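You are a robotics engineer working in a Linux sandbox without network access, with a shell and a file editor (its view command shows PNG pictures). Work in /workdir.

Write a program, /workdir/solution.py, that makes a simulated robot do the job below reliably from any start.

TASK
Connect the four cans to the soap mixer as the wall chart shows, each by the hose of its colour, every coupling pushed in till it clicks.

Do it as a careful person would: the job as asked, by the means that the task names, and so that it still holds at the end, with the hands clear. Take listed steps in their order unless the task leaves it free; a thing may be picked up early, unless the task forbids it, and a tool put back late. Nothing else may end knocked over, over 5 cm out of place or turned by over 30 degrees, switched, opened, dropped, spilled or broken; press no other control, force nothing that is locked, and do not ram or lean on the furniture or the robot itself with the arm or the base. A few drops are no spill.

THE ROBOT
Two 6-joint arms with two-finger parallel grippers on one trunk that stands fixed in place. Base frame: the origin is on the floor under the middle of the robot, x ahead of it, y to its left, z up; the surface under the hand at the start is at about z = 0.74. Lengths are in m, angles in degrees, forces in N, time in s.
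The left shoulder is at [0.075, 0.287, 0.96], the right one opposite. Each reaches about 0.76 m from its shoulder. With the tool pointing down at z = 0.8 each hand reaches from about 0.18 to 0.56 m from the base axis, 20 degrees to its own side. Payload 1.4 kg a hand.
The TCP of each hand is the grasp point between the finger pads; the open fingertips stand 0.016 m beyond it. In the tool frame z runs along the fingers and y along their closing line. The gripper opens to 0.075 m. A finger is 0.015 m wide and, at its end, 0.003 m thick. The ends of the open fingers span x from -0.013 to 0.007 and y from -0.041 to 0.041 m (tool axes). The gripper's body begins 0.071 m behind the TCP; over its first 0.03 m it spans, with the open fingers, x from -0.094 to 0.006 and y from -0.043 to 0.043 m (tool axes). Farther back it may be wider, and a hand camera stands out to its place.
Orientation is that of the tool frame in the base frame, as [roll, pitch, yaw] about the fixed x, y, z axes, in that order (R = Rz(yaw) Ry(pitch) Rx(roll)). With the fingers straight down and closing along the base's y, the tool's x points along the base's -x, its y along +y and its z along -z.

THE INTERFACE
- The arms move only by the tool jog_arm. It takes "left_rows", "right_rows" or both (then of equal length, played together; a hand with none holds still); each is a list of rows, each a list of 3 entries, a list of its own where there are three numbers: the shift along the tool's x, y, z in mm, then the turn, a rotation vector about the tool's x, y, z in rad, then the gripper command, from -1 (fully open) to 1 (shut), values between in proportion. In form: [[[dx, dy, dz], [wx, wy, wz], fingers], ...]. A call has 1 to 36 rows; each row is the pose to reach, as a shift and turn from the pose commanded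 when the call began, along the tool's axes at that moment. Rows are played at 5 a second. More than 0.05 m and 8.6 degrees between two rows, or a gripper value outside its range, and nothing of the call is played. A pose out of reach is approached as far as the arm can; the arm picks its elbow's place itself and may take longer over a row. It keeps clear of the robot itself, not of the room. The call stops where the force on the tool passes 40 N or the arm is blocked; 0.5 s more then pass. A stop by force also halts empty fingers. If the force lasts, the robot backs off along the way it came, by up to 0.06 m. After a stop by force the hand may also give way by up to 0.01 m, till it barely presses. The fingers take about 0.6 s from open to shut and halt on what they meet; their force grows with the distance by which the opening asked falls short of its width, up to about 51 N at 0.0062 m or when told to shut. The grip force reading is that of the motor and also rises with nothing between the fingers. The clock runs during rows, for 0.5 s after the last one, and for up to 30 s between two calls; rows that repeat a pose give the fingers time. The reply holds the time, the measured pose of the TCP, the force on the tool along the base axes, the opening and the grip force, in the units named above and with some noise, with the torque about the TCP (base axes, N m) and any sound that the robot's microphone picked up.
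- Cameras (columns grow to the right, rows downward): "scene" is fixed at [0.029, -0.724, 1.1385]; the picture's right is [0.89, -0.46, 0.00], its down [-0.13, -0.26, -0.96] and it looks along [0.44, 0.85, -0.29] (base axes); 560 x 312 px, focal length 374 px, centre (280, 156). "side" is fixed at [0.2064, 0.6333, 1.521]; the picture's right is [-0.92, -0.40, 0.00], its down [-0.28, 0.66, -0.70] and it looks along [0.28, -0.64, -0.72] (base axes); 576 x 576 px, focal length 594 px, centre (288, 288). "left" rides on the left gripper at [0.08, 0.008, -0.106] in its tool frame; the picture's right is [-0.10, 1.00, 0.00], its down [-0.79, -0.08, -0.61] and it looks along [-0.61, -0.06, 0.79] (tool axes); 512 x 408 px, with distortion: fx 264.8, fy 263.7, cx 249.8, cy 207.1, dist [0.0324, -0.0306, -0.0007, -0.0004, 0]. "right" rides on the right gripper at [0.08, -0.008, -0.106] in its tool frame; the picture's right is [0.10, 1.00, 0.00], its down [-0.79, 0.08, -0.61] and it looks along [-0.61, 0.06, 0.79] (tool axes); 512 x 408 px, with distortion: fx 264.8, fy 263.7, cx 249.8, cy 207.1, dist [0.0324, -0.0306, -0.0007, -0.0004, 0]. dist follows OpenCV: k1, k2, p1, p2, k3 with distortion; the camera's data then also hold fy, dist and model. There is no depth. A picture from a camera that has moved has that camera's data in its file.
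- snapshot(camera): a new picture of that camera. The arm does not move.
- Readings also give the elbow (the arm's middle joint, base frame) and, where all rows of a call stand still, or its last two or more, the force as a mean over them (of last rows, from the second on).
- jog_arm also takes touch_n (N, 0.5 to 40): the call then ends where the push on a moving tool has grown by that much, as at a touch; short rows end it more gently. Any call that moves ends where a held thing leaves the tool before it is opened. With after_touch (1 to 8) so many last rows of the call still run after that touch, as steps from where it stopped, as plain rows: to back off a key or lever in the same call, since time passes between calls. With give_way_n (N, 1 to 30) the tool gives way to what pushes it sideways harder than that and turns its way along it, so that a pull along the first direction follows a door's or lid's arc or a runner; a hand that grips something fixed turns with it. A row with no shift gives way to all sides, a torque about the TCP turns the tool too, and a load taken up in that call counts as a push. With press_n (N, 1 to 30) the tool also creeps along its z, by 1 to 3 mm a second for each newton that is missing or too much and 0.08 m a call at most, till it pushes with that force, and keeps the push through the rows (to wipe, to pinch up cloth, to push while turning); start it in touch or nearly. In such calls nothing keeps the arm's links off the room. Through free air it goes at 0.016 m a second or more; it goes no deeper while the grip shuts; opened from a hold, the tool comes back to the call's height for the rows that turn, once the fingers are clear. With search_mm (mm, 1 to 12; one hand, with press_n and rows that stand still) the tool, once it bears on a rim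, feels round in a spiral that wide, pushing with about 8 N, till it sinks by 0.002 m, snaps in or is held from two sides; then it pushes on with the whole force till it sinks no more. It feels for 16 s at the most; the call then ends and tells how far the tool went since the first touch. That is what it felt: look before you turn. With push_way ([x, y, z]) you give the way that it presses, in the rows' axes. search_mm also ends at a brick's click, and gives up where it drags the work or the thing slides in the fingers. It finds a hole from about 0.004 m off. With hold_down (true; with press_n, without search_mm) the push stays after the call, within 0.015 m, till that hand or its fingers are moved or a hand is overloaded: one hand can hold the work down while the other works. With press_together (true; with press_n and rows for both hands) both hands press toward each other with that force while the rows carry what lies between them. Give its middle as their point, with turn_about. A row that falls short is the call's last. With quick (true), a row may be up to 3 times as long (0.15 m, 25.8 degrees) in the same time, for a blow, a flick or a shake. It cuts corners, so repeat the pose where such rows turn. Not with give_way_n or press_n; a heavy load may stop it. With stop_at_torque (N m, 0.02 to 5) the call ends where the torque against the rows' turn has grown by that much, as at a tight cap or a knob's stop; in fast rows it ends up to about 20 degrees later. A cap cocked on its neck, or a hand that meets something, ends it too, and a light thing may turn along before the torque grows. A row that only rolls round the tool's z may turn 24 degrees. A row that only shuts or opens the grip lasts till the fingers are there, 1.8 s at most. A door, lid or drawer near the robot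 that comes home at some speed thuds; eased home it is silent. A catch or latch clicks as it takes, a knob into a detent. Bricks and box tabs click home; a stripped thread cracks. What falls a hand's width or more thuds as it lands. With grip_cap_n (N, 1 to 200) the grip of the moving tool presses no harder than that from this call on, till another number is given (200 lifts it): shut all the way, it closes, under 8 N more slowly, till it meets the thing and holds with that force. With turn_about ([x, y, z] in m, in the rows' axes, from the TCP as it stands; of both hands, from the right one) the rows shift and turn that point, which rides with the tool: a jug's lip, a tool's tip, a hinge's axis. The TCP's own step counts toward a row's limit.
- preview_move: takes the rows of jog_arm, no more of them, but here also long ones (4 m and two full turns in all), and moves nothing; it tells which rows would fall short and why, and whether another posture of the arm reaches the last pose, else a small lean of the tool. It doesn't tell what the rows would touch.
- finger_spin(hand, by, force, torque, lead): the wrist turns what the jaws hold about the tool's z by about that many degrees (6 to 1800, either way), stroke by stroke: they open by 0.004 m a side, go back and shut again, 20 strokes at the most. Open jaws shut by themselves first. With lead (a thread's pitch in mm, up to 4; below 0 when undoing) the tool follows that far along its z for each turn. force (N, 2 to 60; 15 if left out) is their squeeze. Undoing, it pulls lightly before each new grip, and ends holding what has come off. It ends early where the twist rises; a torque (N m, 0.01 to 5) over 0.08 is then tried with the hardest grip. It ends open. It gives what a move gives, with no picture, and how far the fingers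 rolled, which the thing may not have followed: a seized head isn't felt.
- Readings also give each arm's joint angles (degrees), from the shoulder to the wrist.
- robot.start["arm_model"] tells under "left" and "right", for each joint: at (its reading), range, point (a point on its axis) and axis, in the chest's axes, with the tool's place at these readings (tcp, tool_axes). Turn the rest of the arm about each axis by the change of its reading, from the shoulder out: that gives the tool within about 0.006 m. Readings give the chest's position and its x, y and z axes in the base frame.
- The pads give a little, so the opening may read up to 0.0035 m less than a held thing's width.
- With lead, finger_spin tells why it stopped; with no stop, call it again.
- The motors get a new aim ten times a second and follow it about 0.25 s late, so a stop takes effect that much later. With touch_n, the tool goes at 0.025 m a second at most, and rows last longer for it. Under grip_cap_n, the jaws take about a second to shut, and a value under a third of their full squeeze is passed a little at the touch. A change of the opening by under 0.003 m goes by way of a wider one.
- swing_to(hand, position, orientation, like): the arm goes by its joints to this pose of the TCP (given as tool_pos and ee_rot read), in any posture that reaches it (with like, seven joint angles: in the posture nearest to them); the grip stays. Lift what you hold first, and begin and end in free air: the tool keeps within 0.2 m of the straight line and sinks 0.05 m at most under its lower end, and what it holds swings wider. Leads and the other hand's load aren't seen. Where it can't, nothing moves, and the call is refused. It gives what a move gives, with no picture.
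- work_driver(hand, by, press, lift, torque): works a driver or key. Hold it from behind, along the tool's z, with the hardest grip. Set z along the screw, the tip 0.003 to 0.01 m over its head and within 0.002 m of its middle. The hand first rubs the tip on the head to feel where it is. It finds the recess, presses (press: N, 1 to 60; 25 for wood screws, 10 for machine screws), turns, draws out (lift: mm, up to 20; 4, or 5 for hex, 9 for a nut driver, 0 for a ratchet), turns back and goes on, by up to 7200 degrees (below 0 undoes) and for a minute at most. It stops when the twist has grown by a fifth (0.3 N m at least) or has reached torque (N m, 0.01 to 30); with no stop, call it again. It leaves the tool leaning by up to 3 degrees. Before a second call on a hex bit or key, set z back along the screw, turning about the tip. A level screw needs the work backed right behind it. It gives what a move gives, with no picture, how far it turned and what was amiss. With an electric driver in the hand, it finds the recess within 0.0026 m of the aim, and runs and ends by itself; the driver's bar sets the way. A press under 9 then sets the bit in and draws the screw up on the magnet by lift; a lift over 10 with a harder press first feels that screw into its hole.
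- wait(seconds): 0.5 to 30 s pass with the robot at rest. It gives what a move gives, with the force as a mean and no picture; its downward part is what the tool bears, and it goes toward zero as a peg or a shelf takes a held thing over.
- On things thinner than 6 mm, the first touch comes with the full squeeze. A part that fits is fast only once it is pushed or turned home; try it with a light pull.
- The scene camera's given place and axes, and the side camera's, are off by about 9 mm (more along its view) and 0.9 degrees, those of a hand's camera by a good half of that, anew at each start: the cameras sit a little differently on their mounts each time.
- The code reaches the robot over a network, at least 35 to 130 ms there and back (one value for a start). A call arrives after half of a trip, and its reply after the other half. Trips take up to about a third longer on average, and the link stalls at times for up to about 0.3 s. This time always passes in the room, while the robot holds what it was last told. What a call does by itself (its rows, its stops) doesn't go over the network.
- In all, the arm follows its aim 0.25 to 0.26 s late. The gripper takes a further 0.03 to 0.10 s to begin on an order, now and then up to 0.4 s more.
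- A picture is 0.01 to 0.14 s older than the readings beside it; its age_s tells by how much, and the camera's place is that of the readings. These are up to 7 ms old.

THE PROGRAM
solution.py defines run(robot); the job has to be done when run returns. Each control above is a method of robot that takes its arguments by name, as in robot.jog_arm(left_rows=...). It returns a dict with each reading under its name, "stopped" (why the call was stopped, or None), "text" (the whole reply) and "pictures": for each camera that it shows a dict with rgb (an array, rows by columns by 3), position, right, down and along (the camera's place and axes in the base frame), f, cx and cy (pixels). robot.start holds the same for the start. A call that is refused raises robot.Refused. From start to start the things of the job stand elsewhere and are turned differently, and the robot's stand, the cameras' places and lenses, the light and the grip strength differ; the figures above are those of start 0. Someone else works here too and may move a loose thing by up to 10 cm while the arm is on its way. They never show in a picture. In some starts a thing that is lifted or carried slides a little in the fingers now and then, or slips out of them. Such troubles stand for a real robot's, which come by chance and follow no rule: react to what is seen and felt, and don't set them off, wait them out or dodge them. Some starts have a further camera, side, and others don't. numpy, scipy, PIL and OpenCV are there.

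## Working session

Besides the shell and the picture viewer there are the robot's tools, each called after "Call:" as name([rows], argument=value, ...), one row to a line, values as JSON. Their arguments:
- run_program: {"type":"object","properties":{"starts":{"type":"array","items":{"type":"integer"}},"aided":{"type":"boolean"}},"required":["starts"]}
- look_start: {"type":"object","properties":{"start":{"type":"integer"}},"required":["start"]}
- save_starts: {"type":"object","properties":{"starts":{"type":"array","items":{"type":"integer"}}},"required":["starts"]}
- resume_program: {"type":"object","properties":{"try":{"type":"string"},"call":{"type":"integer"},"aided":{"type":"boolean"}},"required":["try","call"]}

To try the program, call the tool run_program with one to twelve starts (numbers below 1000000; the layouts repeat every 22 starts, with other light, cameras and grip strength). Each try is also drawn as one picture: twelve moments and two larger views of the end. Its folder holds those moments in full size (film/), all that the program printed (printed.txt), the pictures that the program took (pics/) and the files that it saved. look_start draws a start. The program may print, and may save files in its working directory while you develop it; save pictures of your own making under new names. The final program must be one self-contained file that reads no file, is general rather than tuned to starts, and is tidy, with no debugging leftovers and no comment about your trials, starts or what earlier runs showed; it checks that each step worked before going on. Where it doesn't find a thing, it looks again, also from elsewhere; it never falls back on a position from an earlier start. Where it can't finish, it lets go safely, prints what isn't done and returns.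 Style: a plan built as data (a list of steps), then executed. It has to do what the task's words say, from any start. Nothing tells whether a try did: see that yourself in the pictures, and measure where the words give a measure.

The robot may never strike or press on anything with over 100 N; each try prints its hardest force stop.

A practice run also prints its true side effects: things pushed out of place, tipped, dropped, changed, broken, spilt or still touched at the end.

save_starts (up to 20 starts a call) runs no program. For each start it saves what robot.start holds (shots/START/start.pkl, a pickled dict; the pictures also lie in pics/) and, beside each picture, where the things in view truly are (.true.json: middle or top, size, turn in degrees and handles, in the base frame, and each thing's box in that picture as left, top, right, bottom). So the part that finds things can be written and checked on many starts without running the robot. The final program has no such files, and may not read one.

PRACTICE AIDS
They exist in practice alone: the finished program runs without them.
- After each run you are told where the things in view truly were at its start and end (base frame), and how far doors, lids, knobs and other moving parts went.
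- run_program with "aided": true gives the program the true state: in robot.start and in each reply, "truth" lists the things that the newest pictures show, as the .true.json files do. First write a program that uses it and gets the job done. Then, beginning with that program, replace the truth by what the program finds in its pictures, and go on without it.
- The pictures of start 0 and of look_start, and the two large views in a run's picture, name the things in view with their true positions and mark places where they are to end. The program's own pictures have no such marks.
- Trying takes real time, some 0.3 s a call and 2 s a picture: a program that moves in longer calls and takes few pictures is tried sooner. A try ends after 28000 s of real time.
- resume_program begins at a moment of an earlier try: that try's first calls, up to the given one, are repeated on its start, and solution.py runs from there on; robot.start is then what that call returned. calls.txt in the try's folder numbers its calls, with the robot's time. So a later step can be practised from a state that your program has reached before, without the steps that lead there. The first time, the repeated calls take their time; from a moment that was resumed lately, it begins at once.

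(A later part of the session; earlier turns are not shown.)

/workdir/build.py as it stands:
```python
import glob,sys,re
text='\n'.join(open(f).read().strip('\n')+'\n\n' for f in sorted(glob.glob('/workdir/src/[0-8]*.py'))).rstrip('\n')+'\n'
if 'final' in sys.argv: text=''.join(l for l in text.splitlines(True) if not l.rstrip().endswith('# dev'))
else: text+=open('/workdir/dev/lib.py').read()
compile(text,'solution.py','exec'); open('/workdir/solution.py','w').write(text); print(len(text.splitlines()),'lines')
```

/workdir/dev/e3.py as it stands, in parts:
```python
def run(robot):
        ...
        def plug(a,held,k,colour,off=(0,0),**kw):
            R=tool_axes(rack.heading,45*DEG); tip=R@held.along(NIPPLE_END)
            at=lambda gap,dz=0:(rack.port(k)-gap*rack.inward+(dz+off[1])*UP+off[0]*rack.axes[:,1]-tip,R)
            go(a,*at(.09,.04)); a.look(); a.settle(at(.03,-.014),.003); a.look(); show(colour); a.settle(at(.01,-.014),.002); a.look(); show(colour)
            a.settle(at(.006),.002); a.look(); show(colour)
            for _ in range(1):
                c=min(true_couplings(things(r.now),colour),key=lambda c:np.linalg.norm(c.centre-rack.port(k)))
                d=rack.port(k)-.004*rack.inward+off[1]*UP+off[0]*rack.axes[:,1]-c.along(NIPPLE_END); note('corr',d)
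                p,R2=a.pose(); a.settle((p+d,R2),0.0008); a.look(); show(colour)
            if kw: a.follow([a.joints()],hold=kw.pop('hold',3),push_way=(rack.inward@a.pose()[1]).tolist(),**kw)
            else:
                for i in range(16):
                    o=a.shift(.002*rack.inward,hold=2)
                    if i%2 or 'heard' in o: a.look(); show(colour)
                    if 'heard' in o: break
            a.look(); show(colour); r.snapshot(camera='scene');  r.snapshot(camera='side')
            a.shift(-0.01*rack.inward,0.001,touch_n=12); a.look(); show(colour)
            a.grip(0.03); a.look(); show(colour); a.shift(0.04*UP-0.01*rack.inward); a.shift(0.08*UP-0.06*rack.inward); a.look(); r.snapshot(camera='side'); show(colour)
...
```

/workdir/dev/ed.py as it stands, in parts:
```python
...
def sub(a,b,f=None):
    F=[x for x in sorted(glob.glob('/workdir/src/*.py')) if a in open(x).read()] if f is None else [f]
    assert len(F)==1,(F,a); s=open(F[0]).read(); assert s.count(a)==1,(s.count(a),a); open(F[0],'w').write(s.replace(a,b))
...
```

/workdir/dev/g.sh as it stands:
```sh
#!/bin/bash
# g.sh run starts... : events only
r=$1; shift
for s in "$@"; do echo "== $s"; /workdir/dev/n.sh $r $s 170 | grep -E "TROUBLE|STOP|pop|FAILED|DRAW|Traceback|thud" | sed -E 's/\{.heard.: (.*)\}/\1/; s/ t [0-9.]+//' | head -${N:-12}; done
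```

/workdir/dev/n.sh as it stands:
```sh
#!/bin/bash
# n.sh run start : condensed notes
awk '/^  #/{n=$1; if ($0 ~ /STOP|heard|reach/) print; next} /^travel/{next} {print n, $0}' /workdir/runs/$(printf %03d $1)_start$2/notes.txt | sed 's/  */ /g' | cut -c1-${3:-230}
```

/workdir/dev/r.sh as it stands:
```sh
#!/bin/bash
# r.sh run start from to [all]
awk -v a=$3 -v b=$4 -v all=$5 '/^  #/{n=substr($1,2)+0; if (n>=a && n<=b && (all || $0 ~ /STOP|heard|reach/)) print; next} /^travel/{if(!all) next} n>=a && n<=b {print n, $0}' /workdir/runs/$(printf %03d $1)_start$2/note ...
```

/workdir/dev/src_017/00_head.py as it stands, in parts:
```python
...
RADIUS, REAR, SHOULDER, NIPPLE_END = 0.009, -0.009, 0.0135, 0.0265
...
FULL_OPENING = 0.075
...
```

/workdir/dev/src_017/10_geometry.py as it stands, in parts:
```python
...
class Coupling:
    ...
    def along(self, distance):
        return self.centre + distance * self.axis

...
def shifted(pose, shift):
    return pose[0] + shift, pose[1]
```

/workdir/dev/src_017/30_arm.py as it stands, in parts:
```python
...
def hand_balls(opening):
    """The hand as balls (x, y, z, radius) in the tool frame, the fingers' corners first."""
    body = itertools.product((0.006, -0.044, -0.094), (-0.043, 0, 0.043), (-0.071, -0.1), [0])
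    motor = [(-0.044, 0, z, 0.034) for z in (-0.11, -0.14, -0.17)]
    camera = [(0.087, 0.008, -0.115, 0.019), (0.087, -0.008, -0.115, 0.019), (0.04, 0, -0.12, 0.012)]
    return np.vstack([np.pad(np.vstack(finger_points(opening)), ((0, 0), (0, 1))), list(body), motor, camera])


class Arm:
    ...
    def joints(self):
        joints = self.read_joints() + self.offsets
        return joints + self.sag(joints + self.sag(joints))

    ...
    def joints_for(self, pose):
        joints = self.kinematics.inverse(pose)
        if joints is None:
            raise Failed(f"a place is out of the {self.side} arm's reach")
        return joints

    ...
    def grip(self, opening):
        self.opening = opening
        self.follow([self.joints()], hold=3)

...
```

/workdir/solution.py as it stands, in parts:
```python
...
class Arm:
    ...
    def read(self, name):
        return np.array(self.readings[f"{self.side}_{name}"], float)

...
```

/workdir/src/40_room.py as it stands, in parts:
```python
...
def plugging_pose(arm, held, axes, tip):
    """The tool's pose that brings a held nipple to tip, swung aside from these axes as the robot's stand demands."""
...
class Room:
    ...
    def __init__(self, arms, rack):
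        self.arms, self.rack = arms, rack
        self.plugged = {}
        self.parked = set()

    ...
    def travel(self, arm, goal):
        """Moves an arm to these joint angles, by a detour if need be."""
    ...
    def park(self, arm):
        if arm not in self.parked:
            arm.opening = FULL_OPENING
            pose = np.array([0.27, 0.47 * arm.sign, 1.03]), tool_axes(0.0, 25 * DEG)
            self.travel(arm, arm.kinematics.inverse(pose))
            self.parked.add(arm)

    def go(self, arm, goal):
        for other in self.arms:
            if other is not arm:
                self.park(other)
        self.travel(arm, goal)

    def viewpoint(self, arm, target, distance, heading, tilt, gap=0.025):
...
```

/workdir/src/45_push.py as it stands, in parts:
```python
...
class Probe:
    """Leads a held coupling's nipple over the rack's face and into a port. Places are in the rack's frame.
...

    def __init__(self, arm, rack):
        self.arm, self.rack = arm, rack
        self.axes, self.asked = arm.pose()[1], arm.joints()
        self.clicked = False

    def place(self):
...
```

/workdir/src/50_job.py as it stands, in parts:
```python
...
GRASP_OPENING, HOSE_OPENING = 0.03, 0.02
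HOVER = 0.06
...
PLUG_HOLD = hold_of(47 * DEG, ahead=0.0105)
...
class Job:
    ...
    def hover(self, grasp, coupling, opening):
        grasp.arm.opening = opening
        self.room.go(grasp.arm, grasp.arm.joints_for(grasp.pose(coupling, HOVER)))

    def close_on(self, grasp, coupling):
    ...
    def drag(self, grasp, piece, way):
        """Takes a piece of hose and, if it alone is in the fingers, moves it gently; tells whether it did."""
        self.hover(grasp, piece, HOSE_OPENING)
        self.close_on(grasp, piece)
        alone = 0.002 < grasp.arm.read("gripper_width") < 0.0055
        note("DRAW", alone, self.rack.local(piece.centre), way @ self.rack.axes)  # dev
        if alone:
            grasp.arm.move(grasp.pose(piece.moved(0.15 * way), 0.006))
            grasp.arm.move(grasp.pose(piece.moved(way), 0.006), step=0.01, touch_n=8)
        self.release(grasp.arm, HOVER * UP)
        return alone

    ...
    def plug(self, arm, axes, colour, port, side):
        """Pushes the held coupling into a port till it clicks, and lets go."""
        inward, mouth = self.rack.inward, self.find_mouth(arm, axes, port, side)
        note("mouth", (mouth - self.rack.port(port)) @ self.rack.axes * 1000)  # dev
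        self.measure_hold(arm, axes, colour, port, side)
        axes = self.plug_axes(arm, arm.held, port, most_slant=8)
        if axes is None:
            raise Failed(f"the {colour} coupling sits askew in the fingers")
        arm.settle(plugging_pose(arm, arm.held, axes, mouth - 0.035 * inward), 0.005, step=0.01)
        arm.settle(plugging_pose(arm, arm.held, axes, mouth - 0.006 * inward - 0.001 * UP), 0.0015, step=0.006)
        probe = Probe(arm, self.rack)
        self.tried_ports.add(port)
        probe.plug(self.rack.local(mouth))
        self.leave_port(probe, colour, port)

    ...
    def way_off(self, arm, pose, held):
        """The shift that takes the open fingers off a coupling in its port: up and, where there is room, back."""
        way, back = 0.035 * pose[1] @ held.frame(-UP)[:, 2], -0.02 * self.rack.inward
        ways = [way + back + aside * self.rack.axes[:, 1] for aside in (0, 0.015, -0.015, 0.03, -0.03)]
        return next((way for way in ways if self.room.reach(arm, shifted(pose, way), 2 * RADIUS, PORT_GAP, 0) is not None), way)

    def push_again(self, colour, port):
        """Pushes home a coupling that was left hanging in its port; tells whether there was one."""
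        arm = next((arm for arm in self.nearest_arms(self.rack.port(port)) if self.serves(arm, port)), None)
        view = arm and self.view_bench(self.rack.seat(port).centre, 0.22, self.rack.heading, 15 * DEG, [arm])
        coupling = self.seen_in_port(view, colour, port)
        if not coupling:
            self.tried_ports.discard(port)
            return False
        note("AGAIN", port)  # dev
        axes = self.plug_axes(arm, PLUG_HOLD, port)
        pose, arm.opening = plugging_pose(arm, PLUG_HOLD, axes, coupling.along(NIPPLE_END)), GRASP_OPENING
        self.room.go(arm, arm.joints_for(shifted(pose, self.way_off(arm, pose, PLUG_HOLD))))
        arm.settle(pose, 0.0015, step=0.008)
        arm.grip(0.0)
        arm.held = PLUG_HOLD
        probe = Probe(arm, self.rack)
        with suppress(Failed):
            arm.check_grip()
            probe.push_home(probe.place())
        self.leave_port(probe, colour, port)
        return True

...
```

View /workdir/view/a.png

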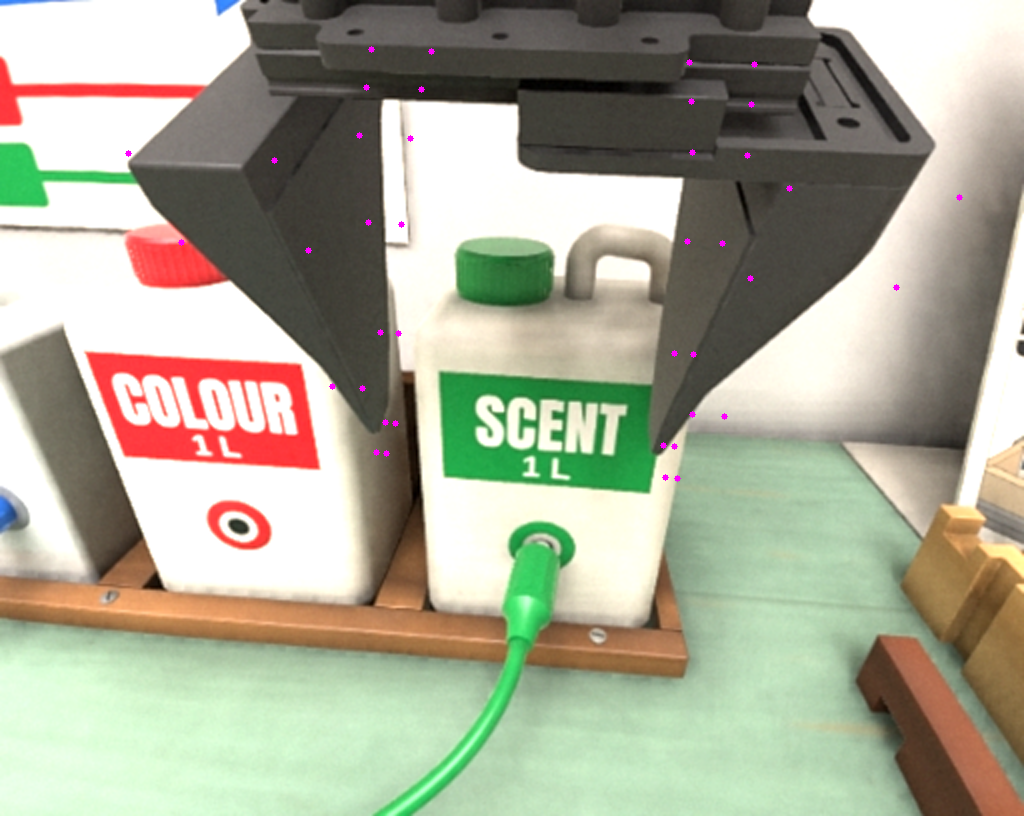

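```bash
cd /workdir/dev; cat ed.py; grep -H "touch_n" ../runs/01[2-8]*/notes.txt | sed 's/..\/runs\///; s/notes.txt//' | cut -c1-200; ./r.sh 18 30 445 458 1 | cut -c1-200
```

```text
import glob
def sub(a,b,f=None):
    F=[x for x in sorted(glob.glob('/workdir/src/*.py')) if a in open(x).read()] if f is None else [f]
    assert len(F)==1,(F,a); s=open(F[0]).read(); assert s.count(a)==1,(s.count(a),a); open(F[0],'w').write(s.replace(a,b))
def swap(start,end,new):
    """replace from start marker up to (not including) end marker"""
    F=[x for x in sorted(glob.glob('/workdir/src/*.py')) if start in open(x).read()]
    assert len(F)==1,(F,start); s=open(F[0]).read(); assert s.count(start)==1,start; i=s.index(start); j=s.index(end,i+len(start)) if end else len(s)
    open(F[0],'w').write(s[:i]+new+s[j:])
016_start12/:  #186 l 9 [ 63.7 -51.   -2.3] {'touch_n': 8} t 313.6 [0.4048, 0.1817, 0.7643] F [-3.0, 1.6, 1.0] w 0.0041  
016_start12/:  #271 l 10 [79.8 21.  -1.1] {'touch_n': 8} t 452.8 [0.3163, 0.1602, 0.7641] F [2.1, -3.0, -2.2] w 0.004  
016_start14/:  #176 l 9 [70.9 34.1 -0.1] {'touch_n': 8} t 293.1 [0.3877, 0.0507, 0.7614] F [5.2, -4.1, -2.3] w 0.0039  
016_start14/:  #281 r 9 [39.8 68.9 -8.1] {'touch_n': 8} t 450.8 [0.2861, -0.1337, 0.7658] F [1.0, 3.8, -2.5] w 0.0036  
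016_start14/:  #295 r 10 [77.7 21.6 -8.9] {'touch_n': 8} t 477.4 [0.2379, -0.0683, 0.7619] F [-0.4, 2.8, -2.8] w 0.0038  
016_start15/:  #114 l 10 [ 72.   -5.8 -41.9] {'touch_n': 8} t 219.8 [0.4155, -0.0364, 0.7654] F [5.0, -4.6, -3.1] w 0.0044  
016_start15/:  #155 r 10 [62.9 54.6 -2.9] {'touch_n': 8} t 290.3 [0.3344, 0.0441, 0.7694] F [-3.1, -4.3, 0.7] w 0.0042  
016_start15/:  #201 r 10 [-77.8  29.6 -15.7] {'touch_n': 8} t 352.4 [0.3909, -0.1697, 0.7727] F [3.1, 1.1, -3.1] w 0.0042  
016_start15/:  #252 r 9 [ 76.2 -29.9  -3.3] {'touch_n': 8} t 431.9 [0.3748, 0.0385, 0.7666] F [-4.5, -4.6, 1.1] w 0.0042 STOP stopped in row 1 (right hand): the force on the tool changed by as much as
016_start15/:  #308 r 10 [82.8 -4.5 -4.9] {'touch_n': 8} t 514.6 [0.3554, 0.0791, 0.7671] F [-3.5, -4.6, 1.2] w 0.004 STOP stopped in row 1 (right hand): the force on the tool changed by as much as wa
016_start15/:  #321 r 10 [83.6  4.4 -4.6] {'touch_n': 8} t 535.0 [0.3589, 0.0923, 0.7668] F [-4.4, -6.1, 1.2] w 0.004 STOP stopped in row 1 (right hand): the force on the tool changed by as much as wa
016_start15/:  #356 r 9 [81.2  5.4 -7.2] {'touch_n': 8} t 601.0 [0.3601, -0.0001, 0.7693] F [3.1, 5.8, -1.2] w 0.004  
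016_start15/:  #429 l 10 [81.4 -3.7 -0.8] {'touch_n': 8} t 703.0 [0.3084, -0.1222, 0.7654] F [-4.2, 7.5, 1.8] w 0.0042 STOP stopped in row 1 (left hand): the force on the tool changed by as much as wa
016_start15/:  #447 l 9 [80.1 -1.  -2.4] {'touch_n': 8} t 740.1 [0.3073, -0.1223, 0.765] F [-3.6, 6.9, 1.0] w 0.004 STOP stopped in row 1 (left hand): the force on the tool changed by as much as was a
016_start16/:  #272 l 9 [62.1 49.2 -4. ] {'touch_n': 8} t 414.0 [0.4477, 0.1474, 0.7616] F [4.0, -2.1, -2.6] w 0.0041 STOP stopped in row 8 (left hand): the force on the tool changed by as much as was
016_start16/:  #287 l 9 [ 18.2 -76.3  -0.2] {'touch_n': 8} t 442.6 [0.3653, 0.1334, 0.7608] F [4.4, -3.3, -1.6] w 0.0042  
017_start18/:  #137 r 8 [57.7 35.6 -4. ] {'touch_n': 8} t 223.8 [0.4154, -0.0539, 0.7627] F [-3.5, -2.7, 1.1] w 0.0043  
017_start18/:  #215 r 9 [ 68.4 -19.4  -1.4] {'touch_n': 8} t 337.9 [0.4201, -0.0964, 0.7627] F [-1.1, -0.2, -0.1] w 0.0 STOP stopped in row 9 (right hand): the held thing left the tool 
017_start18/:  #227 r 8 [ 32.6 -58.4  -1.2] {'touch_n': 8} t 362.8 [0.4657, -0.035, 0.7648] F [6.4, 5.0, -1.1] w 0.0043 STOP stopped in row 8 (right hand): the force on the tool changed by as much as 
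017_start19/:  #106 l 8 [66.2 21.9 -2.9] {'touch_n': 8} t 170.0 [0.4057, 0.0881, 0.7649] F [3.9, -4.7, -1.3] w 0.0046  
017_start19/:  #301 r 9 [65.6 40.6 -2.2] {'touch_n': 8} t 463.1 [0.3069, 0.0298, 0.7597] F [-3.0, -4.7, 1.5] w 0.0042 STOP stopped in row 3 (right hand): the force on the tool changed by as much as wa
017_start19/:  #314 r 9 [73.8 21.5 -2.3] {'touch_n': 8} t 488.2 [0.2827, -0.0472, 0.7613] F [3.9, 4.4, -2.3] w 0.0041  
018_start20/:  #48 r 9 [-41.4  60.1 -12.9] {'touch_n': 8} t 94.7 [0.427, -0.0027, 0.7646] F [-3.1, -2.7, 0.7] w 0.0041 STOP stopped in row 7 (right hand): the force on the tool changed by as much as w
018_start20/:  #62 l 8 [ 30.4 -62.6  -6. ] {'touch_n': 8} t 125.5 [0.3644, 0.0299, 0.7605] F [2.6, -1.0, -2.7] w 0.004  
018_start20/:  #286 l 9 [70.8 22.  -7.8] {'touch_n': 8} t 436.1 [0.3467, -0.006, 0.758] F [-4.1, 5.6, 1.5] w 0.004 STOP stopped in row 2 (left hand): the force on the tool changed by as much as was as
018_start21/:  #205 l 8 [-67.4  -1.7  -1.1] {'touch_n': 8} t 319.8 [0.3543, 0.0427, 0.7611] F [-3.6, 3.5, 1.0] w 0.0041  
018_start30/:  #454 r 9 [ 47.2 -59.8   9.6] {'touch_n': 8} t 636.9 [0.2301, -0.5254, 0.7611] F [-2.9, 4.1, 2.1] w 0.0044 STOP stopped in row 3 (right hand): the force on the tool changed by as much as
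018_start30/:  #468 r 9 [ 63.9 -36.9  14.4] {'touch_n': 8} t 659.3 [0.2314, -0.5227, 0.7611] F [-1.8, 0.5, 7.9] w 0.0041 STOP stopped in row 4 (right hand): the force on the tool changed by as much as
018_start30/:  #484 r 9 [ 64.  -35.6  15.2] {'touch_n': 8} t 684.3 [0.2309, -0.5224, 0.7607] F [-2.1, 2.0, 1.7] w 0.0043 STOP stopped in row 2 (right hand): the force on the tool changed by as much as
018_start30/:  #497 r 9 [ 63.9 -37.   14.7] {'touch_n': 8} t 705.7 [0.2298, -0.5203, 0.7613] F [-2.3, 1.7, 7.5] w 0.0041 STOP stopped in row 3 (right hand): the force on the tool changed by as much as
018_start30/:  #513 r 9 [ 62.7 -37.5  15.4] {'touch_n': 8} t 731.4 [0.2291, -0.5182, 0.7615] F [-2.1, 2.2, 5.8] w 0.0041 STOP stopped in row 3 (right hand): the force on the tool changed by as much as
 #445 snapshot right
445 located err [4.8 -1.4 -2.7] dh 0.2 pitch -0.9/0 q 0.97
445 travel right 2 gap 0.027 of 0.020 [-47. 8. 114. 57. 90. -2.]
 #446 r 4 [28.3 60.5 -5.3] [0.2344, -0.4865, 0.8983] F [2.2, -2.5, 0.1] w 0.0748 
 #447 snapshot right
447 travel right 3 gap 0.011 of 0.009 [-64. 33. 106. 53. 81. 35.]
 #448 r 14 [-29. -35.4 81.5] [0.2291, -0.5298, 0.8158] F [-3.0, 3.8, 1.5] w 0.0196 
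 #449 r 4 [-11.9 3.9 40.2] [0.234, -0.5309, 0.775] F [0.2, -2.1, -1.0] w 0.0196 
 #450 r 5 [-5.6 -1. 18.3] [0.2346, -0.5318, 0.7605] F [-1.5, 0.5, 9.1] w 0.0196 
 #451 r 2 [0.3 0. -1.1] [0.2346, -0.5319, 0.7608] F [0.3, -1.5, 6.7] w 0.0196 
 #452 r 4 [-0. 0. -0.] [0.2343, -0.5291, 0.7609] F [0.1, -1.5, 4.6] w 0.0044 
452 gripped 0.0044 off plan [2.274 -0.463 -4.979]
452 DRAW True [-0.056 -0.353 0.009] [-0.08 0.005 0.]
 #453 r 2 [5.6 -9.8 0.6] [0.2316, -0.5284, 0.7606] F [2.6, -4.5, 7.0] w 0.0044 
 #454 r 9 [47.2 -59.8 9.6] {'touch_n': 8} [0.2301, -0.5254, 0.7611] F [-2.9, 4.1, 2.1] w 0.0044 STOP stopped in row 3 (right hand): the force on the tool changed by as mu
 #455 r 4 [-0. 0. -0.] [0.2359, -0.5278, 0.7626] F [0.1, -2.7, 1.5] w 0.0303 
 #456 r 6 [14. 7.5 -58.] [0.2317, -0.5255, 0.8186] F [1.2, 0.2, -2.3] w 0.0304 
456 travel right 2 gap -0.001 of -0.006 [-65. 12. 126. 38. 93. 34.]
 #457 r 5 [-9.3 -39.7 -22.7] [0.1895, -0.5319, 0.8371] F [1.9, -4.9, -0.2] w 0.075 
 #458 snapshot right
458 located err [6.6 -2.9 -0.5] dh -2.9 pitch -0.5/2 q 1.00
458 travel right 3 gap 0.034 of 0.020 [-47. 7. 115. 58. 90. -2.]
```

```bash
cd /workdir/dev; cp -r ../src src_018; cat > e1.py <<'E'
from ed import *
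sub('''    def __init__(self, arm, rack):
        self.arm, self.rack = arm, rack
        self.axes, self.asked = arm.pose()[1], arm.joints()
        self.clicked = False
''','''    def __init__(self, arm, rack, axes):
        self.arm, self.rack, self.axes = arm, rack, axes
        self.asked, self.clicked = arm.joints(), False
''')
sub('''        probe = Probe(arm, self.rack)
        self.tried''','''        probe = Probe(arm, self.rack, axes)
        self.tried''')
sub('''        probe = Probe(arm, self.rack)
        with''','''        probe = Probe(arm, self.rack, axes)
        with''')
sub('''    body = itertools.product((0.006''','''    cheeks = itertools.product((-0.015, -0.045), np.array([-1, 1]) * (opening / 2 + 0.008), [-0.05], [0.015])
    body = itertools.product((0.006''')
sub('''((0, 0), (0, 1))), list(body), motor, camera])''','''((0, 0), (0, 1))), *cheeks, *body, motor, camera])''')
sub('''            arm.opening = FULL_OPENING
            pose = np.array([0.27''','''            pose = np.array([0.27''')
sub('''    def go(self, arm, goal):
        for other in self.arms:
            if other is not arm:
                self.park(other)
        self.travel(arm, goal)
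''','''    def go(self, arm, goal, opening):
        """Parks the other arm and brings this one to goal. Its fingers widen to that opening only there."""
        for other in self.arms:
            if other is not arm:
                self.park(other)
        arm.opening = min(arm.opening, opening)
        self.travel(arm, goal)
        if arm.opening < opening:
            arm.grip(opening)
''')
sub('''                arm.opening = FULL_OPENING
                self.go(arm, joints)
''','''                self.go(arm, joints, FULL_OPENING)
''')
sub('''        grasp.arm.opening = opening
        self.room.go(grasp.arm, grasp.arm.joints_for(grasp.pose(coupling, HOVER)))
''','''        self.room.go(grasp.arm, grasp.arm.joints_for(grasp.pose(coupling, HOVER)), opening)
''')
sub('''        pose, arm.opening = plugging_pose(arm, PLUG_HOLD, axes, coupling.along(NIPPLE_END)), GRASP_OPENING
        self.room.go(arm, arm.joints_for(shifted(pose, self.way_off(arm, pose, PLUG_HOLD))))
''','''        pose = plugging_pose(arm, PLUG_HOLD, axes, coupling.along(NIPPLE_END))
        self.room.go(arm, arm.joints_for(shifted(pose, self.way_off(arm, pose, PLUG_HOLD))), 4 * RADIUS)
''')
sub('touch_n=8','touch_n=12')
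E
python3 e1.py; cd ..; python3 build.py; cd dev; python3 t_plan.py
```

```text
1675 lines
0 0 0 0 0 0 0 -15 .|. 15 0 0 0 0 0 0|y:l0/0|y:L45/0|b:l-15/0|b:L47/8|r:R45/0|r:L47/0|g:L45/0|g:r0/0 0.2
1 0 0 0 0 0 0 0 0|. . 15 0 0 0 0 0|y:L45/0|y:L45/0|b:l0/-16|b:L45/0|r:L45/0|r:L45/0|g:L45/0|g:L45/8 0.1
2 0 0 0 0 0 0 0 .|. . 0 0 0 0 0 0|y:L45/0|y:L45/0|b:l-15/0|b:L45/0|r:L45/0|r:L45/0|g:R45/0|g:R45/0 0.1
3 0 0 0 0 0 0 -15 .|. 15 0 0 0 0 0 0|y:l0/0|y:L45/0|b:r30/-8|b:r-15/0|r:L45/0|r:L45/0|g:L45/0|g:r0/0 0.3
4 0 0 0 0 0 0 0 .|. . 15 0 0 0 0 0|y:L45/0|y:L45/0|b:l0/-8|b:L45/8|r:L45/0|r:L45/0|g:L45/-8|g:r0f/0 0.2
5 0 0 0 0 0 0 0 .|. . 0 0 0 0 0 0|y:l0/0|y:L45/0|b:l0/-8|b:L45/8|r:R45/0|r:L45/0|g:L45/0|g:r0f/0 0.2
6 0 0 0 0 0 0 -15 .|. 15 0 0 0 0 0 0|y:l0/0|y:L45/0|b:l0f/-16|b:L45/8|r:R45/0|r:L45/0|g:R45/0|g:R45/0 0.2
7 0 0 0 0 0 0 0 .|. . 0 0 0 0 0 0|y:L45/0|y:L45/0|b:l0f/-16|b:r0/0|r:R45/0|r:L45/0|g:L45/0|g:r0f/0 0.2
8 . . . . . . . .|45 0 0 0 0 0 0 0|y:R47/0|y:r-15f/0|b:R47/-8|b:r0f/8|r:R45/0|r:r-15f/0|g:R45/0|g:r0/0 0.7
9 0 0 0 0 0 0 -15 .|. 15 0 0 0 0 0 0|y:l0/-16|y:r-15/0|b:l0/0|b:L45/0|r:R45/0|r:L45/0|g:R45/0|g:R45/0 0.2
10 0 0 0 0 0 0 -15 .|. 15 0 0 0 0 0 0|y:L45/0|y:L45/0|b:l15/-8|b:r0f/8|r:R45/0|r:L47/0|g:R45/0|g:R45/0 0.2
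11 0 0 0 0 0 0 . .|. 0 0 0 0 0 0 0|y:L45/0|y:L45/0|b:R45/0|b:R45/8|r:R45/0|r:r0/0|g:l30f/-8|g:r0/0 0.2
12 0 0 0 0 0 0 0 0|. . 15 0 0 0 0 0|y:L45/0|y:L45/0|b:L45/-8|b:L45/8|r:L45/0|r:L45/0|g:L45/0|g:L45/0 0.1
13 0 0 0 0 0 0 -15 .|. 15 0 0 0 0 0 0|y:l0/0|y:L45/0|b:l-15/0|b:L45/0|r:L45/0|r:L45/0|g:R45/-8|g:r0/0 0.2
14 0 0 0 0 0 0 -15 .|. 15 0 0 0 0 0 0|y:l0/0|y:L45/8|b:R45/-8|b:L47/8|r:R45/0|r:R45/0|g:R45/0|g:r0/0 0.2
15 0 0 0 0 0 0 . .|. 0 0 0 0 0 0 0|y:l0f/0|y:R45/0|b:l0/-32|b:L45/8|r:R45/0|r:r0/0|g:R45/0|g:r-15/0 0.3
16 0 0 0 0 0 0 0 .|. . 15 0 0 0 0 0|y:L45/0|y:L45/0|b:l0/-16|b:L45/0|r:L45/0|r:L45/0|g:L45/0|g:r0f/0 0.2
17 0 0 0 0 0 0 0 .|. . 0 0 0 0 0 0|y:l0/0|y:L45/0|b:l0/-16|b:L45/0|r:R45/0|r:L45/0|g:L45/0|g:NONE 0.3
19 0 0 0 0 0 0 0 .|. . 0 0 0 0 0 0|y:l30/-32|y:r0/0|b:L45/-8|b:L45/0|r:R45/0|r:L45/0|g:L45/0|g:r0/0 0.3
20 0 0 0 0 0 0 0 .|. . 0 0 0 0 0 0|y:L45/0|y:L45/0|b:l0/0|b:r0/0|r:R45/0|r:L45/0|g:l-15/0|g:r0/8 0.2
21 0 0 0 0 0 0 0 .|. . 0 0 0 0 0 0|y:l0/0|y:L45/0|b:r45/0|b:r15/16|r:R45/0|r:L45/0|g:L45/0|g:r0/0 0.3
```

Call:
run_program(starts=[8,30,52], aided=true)

```text
start 8: the program ran to its end; ended at 572 s after 402 calls; force stops 0; side effects: none; picture: runs/019_start8/film.png
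truly, at the start (base frame, m): yellow hose middle [0.387, -0.175, 0.744]; yellow coupling middle [0.573, 0.001, 0.749], turned -47.0 degrees; yellow coupling middle [0.201, -0.352, 0.749], turned 133.0 degrees; blue hose middle [0.519, -0.229, 0.744]; blue coupling middle [0.695, -0.043, 0.749], turned -44.0 degrees; blue coupling middle [0.342, -0.414, 0.749], turned 136.0 degrees; red hose middle [0.377, -0.121, 0.744]; red coupling middle [0.561, 0.058, 0.749], turned -46.0 degrees; red coupling middle [0.194, -0.3, 0.749], turned 134.0 degrees; green hose middle [0.403, -0.268, 0.744]; green coupling middle [0.585, -0.087, 0.749], turned -45.0 degrees; green coupling middle [0.221, -0.449, 0.749], turned 135.0 degrees; colour can middle [0.422, -0.479, 0.83], turned -135.0 degrees; scent can middle [0.33, -0.571, 0.83], turned -135.0 degrees; soap mixer middle [0.553, -0.348, 0.826], turned -135.0 degrees; yoke middle [0.127, -0.573, 0.755], turned -135.0 degrees
truly, at the end (base frame, m): yellow hose middle [0.556, -0.104, 0.769]; yellow coupling middle [0.736, -0.087, 0.795], turned -133.0 degrees; yellow coupling middle [0.531, -0.291, 0.794], turned -136.0 degrees; blue hose middle [0.476, -0.181, 0.765]; blue coupling middle [0.645, -0.179, 0.795], turned -134.0 degrees; blue coupling middle [0.461, -0.362, 0.795], turned -135.0 degrees; red hose middle [0.396, -0.258, 0.766]; red coupling middle [0.567, -0.256, 0.795], turned -134.0 degrees; red coupling middle [0.383, -0.439, 0.794], turned -135.0 degrees; green hose middle [0.319, -0.344, 0.764]; green coupling middle [0.497, -0.327, 0.795], turned -135.0 degrees; green coupling middle [0.291, -0.531, 0.795], turned -137.0 degrees; scent can middle [0.331, -0.572, 0.83], turned -135.0 degrees; colour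 can middle [0.423, -0.48, 0.83], turned -135.0 degrees; yoke middle [0.127, -0.573, 0.755], turned -135.0 degrees; mould side middle [0.099, -0.615, 0.768], turned 135.0 degrees
calls 403 snaps 8 troubles 0 pops 0 lays 4 cpu 35

start 30: the program ran to its end; ended at 578 s after 407 calls; force stops 0; side effects: none; picture: runs/019_start30/film.png
truly, at the start (base frame, m): yellow hose middle [0.387, -0.175, 0.744]; yellow coupling middle [0.573, 0.001, 0.749], turned -47.0 degrees; yellow coupling middle [0.201, -0.352, 0.749], turned 133.0 degrees; blue hose middle [0.519, -0.229, 0.744]; blue coupling middle [0.695, -0.043, 0.749], turned -44.0 degrees; blue coupling middle [0.342, -0.414, 0.749], turned 136.0 degrees; red hose middle [0.377, -0.121, 0.744]; red coupling middle [0.561, 0.058, 0.749], turned -46.0 degrees; red coupling middle [0.194, -0.3, 0.749], turned 134.0 degrees; green hose middle [0.403, -0.268, 0.744]; green coupling middle [0.585, -0.087, 0.749], turned -45.0 degrees; green coupling middle [0.221, -0.449, 0.749], turned 135.0 degrees; colour can middle [0.422, -0.479, 0.83], turned -135.0 degrees; scent can middle [0.331, -0.571, 0.83], turned -135.0 degrees; soap mixer middle [0.553, -0.348, 0.826], turned -135.0 degrees; yoke middle [0.127, -0.573, 0.755], turned -135.0 degrees
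truly, at the end (base frame, m): yellow hose middle [0.558, -0.104, 0.769]; yellow coupling middle [0.737, -0.086, 0.794], turned -134.0 degrees; yellow coupling middle [0.532, -0.291, 0.794], turned -136.0 degrees; blue hose middle [0.475, -0.182, 0.765]; blue coupling middle [0.645, -0.179, 0.795], turned -134.0 degrees; blue coupling middle [0.461, -0.362, 0.795], turned -135.0 degrees; red hose middle [0.396, -0.258, 0.766]; red coupling middle [0.567, -0.256, 0.795], turned -135.0 degrees; red coupling middle [0.383, -0.44, 0.794], turned -135.0 degrees; green hose middle [0.32, -0.344, 0.764]; green coupling middle [0.497, -0.327, 0.795], turned -135.0 degrees; green coupling middle [0.292, -0.531, 0.795], turned -137.0 degrees; scent can middle [0.331, -0.572, 0.83], turned -135.0 degrees; colour can middle [0.423, -0.48, 0.83], turned -135.0 degrees; yoke middle [0.127, -0.573, 0.755], turned -135.0 degrees; mould side middle [0.099, -0.615, 0.768], turned 135.0 degrees
calls 408 snaps 8 troubles 0 pops 0 lays 4 cpu 38

start 52: the program ran to its end; ended at 581 s after 413 calls; force stops 0; side effects: none; picture: runs/019_start52/film.png
truly, at the start (base frame, m): yellow hose middle [0.387, -0.175, 0.744]; yellow coupling middle [0.573, 0.001, 0.749], turned -47.0 degrees; yellow coupling middle [0.201, -0.352, 0.749], turned 133.0 degrees; blue hose middle [0.519, -0.229, 0.744]; blue coupling middle [0.695, -0.043, 0.749], turned -44.0 degrees; blue coupling middle [0.342, -0.414, 0.749], turned 136.0 degrees; red hose middle [0.377, -0.121, 0.744]; red coupling middle [0.561, 0.058, 0.749], turned -46.0 degrees; red coupling middle [0.194, -0.3, 0.749], turned 134.0 degrees; green hose middle [0.403, -0.268, 0.744]; green coupling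 middle [0.585, -0.087, 0.749], turned -45.0 degrees; green coupling middle [0.221, -0.449, 0.749], turned 135.0 degrees; colour can middle [0.422, -0.479, 0.83], turned -135.0 degrees; scent can middle [0.331, -0.571, 0.83], turned -135.0 degrees; soap mixer middle [0.553, -0.348, 0.826], turned -135.0 degrees; yoke middle [0.127, -0.573, 0.755], turned -135.0 degrees
truly, at the end (base frame, m): yellow hose middle [0.557, -0.104, 0.769]; yellow coupling middle [0.737, -0.086, 0.795], turned -133.0 degrees; yellow coupling middle [0.532, -0.291, 0.794], turned -135.0 degrees; blue hose middle [0.475, -0.182, 0.765]; blue coupling middle [0.645, -0.179, 0.795], turned -134.0 degrees; blue coupling middle [0.461, -0.362, 0.795], turned -135.0 degrees; red hose middle [0.396, -0.258, 0.767]; red coupling middle [0.567, -0.256, 0.795], turned -134.0 degrees; red coupling middle [0.383, -0.439, 0.795], turned -134.0 degrees; green hose middle [0.32, -0.344, 0.764]; green coupling middle [0.497, -0.327, 0.795], turned -135.0 degrees; green coupling middle [0.292, -0.531, 0.795], turned -137.0 degrees; scent can middle [0.331, -0.572, 0.83], turned -135.0 degrees; colour can middle [0.423, -0.48, 0.83], turned -135.0 degrees; yoke middle [0.127, -0.573, 0.755], turned -135.0 degrees; mould side middle [0.099, -0.615, 0.768], turned 135.0 degrees
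calls 414 snaps 8 troubles 0 pops 0 lays 4 cpu 38
```

```bash
cd /workdir/dev; python3 plugs.py 19; ./g.sh 19 8 30 52; cd ..; python3 build.py final; awk 'length>120{print NR": "length": "$0}' solution.py; python3 -m pyflakes solution.py 2>&1 | head; python3 - <<'E'
import re,ast
s=open('/workdir/solution.py').read(); t=ast.parse(s)
names=set()
for n in ast.walk(t):
    if isinstance(n,(ast.FunctionDef,ast.ClassDef)): names.add(n.name)
    if isinstance(n,ast.Name) and n.id.isupper(): names.add(n.id)
    if isinstance(n,ast.Attribute): names.add(n.attr) if isinstance(n.ctx,ast.Store) else 0
print([n for n in names if len(re.findall(r'\b'+n+r'\b',s))<2])
E
python3 build.py
```

```text
8 #53 bRc mouth 0.9 -1.0 |kept p 2.3/1 0.48 [(8.5,50)] p 0.7 dz 0.5 touch 3 sweeps 0 first [ 6 1 -0] 2 CLICK@14
8 #106 bRm mouth -0.5 -0.6 |kept p 1.6/1 0.45 [(9.0,31)] p 0.4 dz -0.7 touch 2 sweeps 3 first [0 3 1] 2 CLICK@17
8 #162 gRc mouth -2.1 2.9 |kept p 2.2/0 0.45 [(12.0,39)] p 1.9 dz -0.2 touch 3 sweeps 0 first [5 4 0] 0 CLICK@17
8 #201 gRm mouth 0.4 -1.1 |kept p 2.5/1 0.45 [(10.5,29)] p 1.4 dz -0.9 touch 2 sweeps 3 first [0 3 1] 2 CLICK@14
8 #237 yRc mouth 1.4 -2.4 |kept p 4.1/4 0.44 [(7.5,80)] p 3.4 dz -0.6 touch 2 sweeps 0 first [ 4 2 -0] 4 CLICK@14
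8 #289 yRm mouth -1.8 -1.2 |kept p 1.6/-1 0.49 [(6.5,49)] p -0.9 dz -1.1 touch 2 sweeps 2 first [0 2 1] 2 CLICK@14
8 #342 rRc mouth 0.1 0.6 |kept p 2.2/0 0.47 [(7.5,49)] p -0.3 dz -1.4 touch 3 sweeps 3 first [ 1 5 -1] 2 CLICK@17
8 #379 rRm mouth -2.1 -0.6 |kept p 2.2/1 0.47 [(10.5,28)] p 1.6 dz -0.9 touch 3 sweeps 0 first [ 4 -0 -1] 1 CLICK@14
30 #55 bRc mouth 0.3 -0.6 |kept p 2.0/2 0.62 [(13.0,42)] p 1.7 dz -0.6 touch 3 sweeps 0 first [ 6 -1 -0] 2 CLICK@14
30 #106 bRm mouth -0.7 -0.6 |kept p 1.7/1 0.44 [(10.0,29)] p 0.2 dz -1.4 touch 2 sweeps 3 first [ 0 5 -0] 2 CLICK@17
30 #160 gRc mouth -2.3 3.4 |kept p 2.2/0 0.42 [(6.5,19),(12.0,33)] p 0.7 dz -1.2 touch 3 sweeps 0 first [3 4 0] 1 CLICK@17
30 #197 gRm mouth -2.3 -0.2 |kept p 2.0/1 0.36 [(12.5,30)] p 1.8 dz -0.4 touch 2 sweeps 3 first [1 2 0] 1 CLICK@17
30 #235 yRc mouth 1.9 -2.1 |kept p 2.8/3 0.47 [(8.0,57)] p 1.6 dz -1.2 touch 2 sweeps 0 first [7 1 0] 3 CLICK@10
30 #290 yRm mouth 0.4 -0.6 |kept p 2.3/1 0.43 [(7.5,36)] p -0.3 dz -1.2 touch 2 sweeps 3 first [0 2 0] 3 CLICK@14
30 #346 rRc mouth -1.4 1.1 |kept p 2.1/1 0.43 [(9.0,35)] p 0.3 dz -0.9 touch 2 sweeps 3 first [ 1 4 -1] 3 CLICK@17
30 #382 rRm mouth -1.5 -0.9 |kept p 1.9/1 0.44 [(12.5,26)] p 1.7 dz -0.1 touch 3 sweeps 0 first [ 7 -0 0] 3 CLICK@17
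52 #56 bRc mouth 0.8 -0.9 |kept p 2.1/1 0.49 [(8.5,39)] p 1.0 dz -0.3 touch 2 sweeps 3 first [0 1 2] 2 CLICK@14
52 #109 bRm mouth -1.4 -1.1 |kept p 2.1/0 0.44 [(9.5,35)] p 1.3 dz -0.5 touch 3 sweeps 2 first [ 4 -0 0] 1 CLICK@17
52 #163 gRc mouth -2.7 1.8 |kept p 2.0/0 0.41 [(12.0,41)] p 1.7 dz -1.0 touch 5 sweeps 0 first [7 4 0] 0 CLICK@20
52 #203 gRm mouth 0.1 -1.1 |kept p 2.1/1 0.40 [(11.5,28)] p 2.0 dz -1.2 touch 2 sweeps 3 first [1 2 0] 1 CLICK@14
52 #240 yRc mouth 0.8 -2.8 |kept p 3.0/3 0.45 [(8.5,59)] p 2.8 dz -0.2 touch 3 sweeps 0 first [8 2 0] 3 CLICK@14
52 #298 yRm mouth -0.3 -1.5 |kept p 2.2/1 0.50 [(5.5,35)] p -1.4 dz -2.0 touch 2 sweeps 3 first [1 0 2] 4 CLICK@17
52 #353 rRc mouth -0.1 0.0 |kept p 1.9/0 0.43 [(9.0,46)] p 0.3 dz -1.0 touch 2 sweeps 3 first [1 5 0] 1 CLICK@17
52 #389 rRm mouth -2.0 -0.8 |kept p 2.3/1 0.46 [(11.0,27)] p 1.7 dz -0.6 touch 2 sweeps 2 first [ 0 -2 1] 1 CLICK@17
== 8
== 30
== 52
1582 lines
159: 122:         return min(*(joints - self.limits[:, 0]), *(self.limits[:, 1] - joints), bend + joints[2] - self.at[2] - 18 * DEG)
422: 121:     thickness = cv2.distanceTransform(cv2.morphologyEx(mask | bridged, cv2.MORPH_CLOSE, np.ones((3, 3))), cv2.DIST_L2, 5)
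538: 122:         return np.linalg.norm((view.at(view.rgb, pixels + normals / 2) - view.at(view.rgb, pixels - normals / 2)).mean(1))
543: 128:     axes = [frame @ [np.cos(pitch), 0, np.sin(pitch)] for pitch in np.arctan2(sight[2], sight[0]) + np.arange(5, 42, 0.5) * DEG]
598: 122:         mask = cv2.morphologyEx(np.uint8(view.sample(view.masks[colour], wall) > 0.5), cv2.MORPH_CLOSE, np.ones((1, 151)))
901: 122:         couplings = [((-0.045, PORT_Y[k] - RADIUS, -FAR), (0, PORT_Y[k] + RADIUS, PORT_Z + RADIUS)) for k in self.plugged]
925: 124:             ways = (up * UP - back * self.rack.inward for up, back in ((0.05, 0.05), (0.1, 0.0), (0.0, 0.08), (0.17, 0.05)))
1170: 127:         depths = {colour: [-self.rack.local(found.centre)[0] for view in views for found in self.loose_couplings(view, colour)]
1198: 123:             for found in sorted(self.loose_couplings(view, colour), key=lambda c: np.linalg.norm(c.centre - guess.centre)):
1225: 122:             poses = (plugging_pose(arm, held, axes, self.before_port(port, gap)) for gap in (SHOULDER - NIPPLE_END, 0.06))
1226: 136:             if abs(slant - 2) <= most_slant - 2 and all(self.room.reach(arm, pose, 2 * RADIUS, PORT_GAP) is not None for pose in poses):
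1246: 130:         for (tilt, ahead), roll, arm in itertools.product(holds, np.radians([0, 8, -8]), self.nearest_arms(self.rack.port(port))):
1274: 121:         spots = [Coupling(self.rack.point(x, y, RADIUS), level(self.rack.heading + turn * DEG)) for x, y, turn in places]
1433: 128:         return next((way for way in ways if self.room.reach(arm, shifted(pose, way), 2 * RADIUS, PORT_GAP, 0) is not None), way)
python3.13: No module named pyflakes
[]
1675 lines
```

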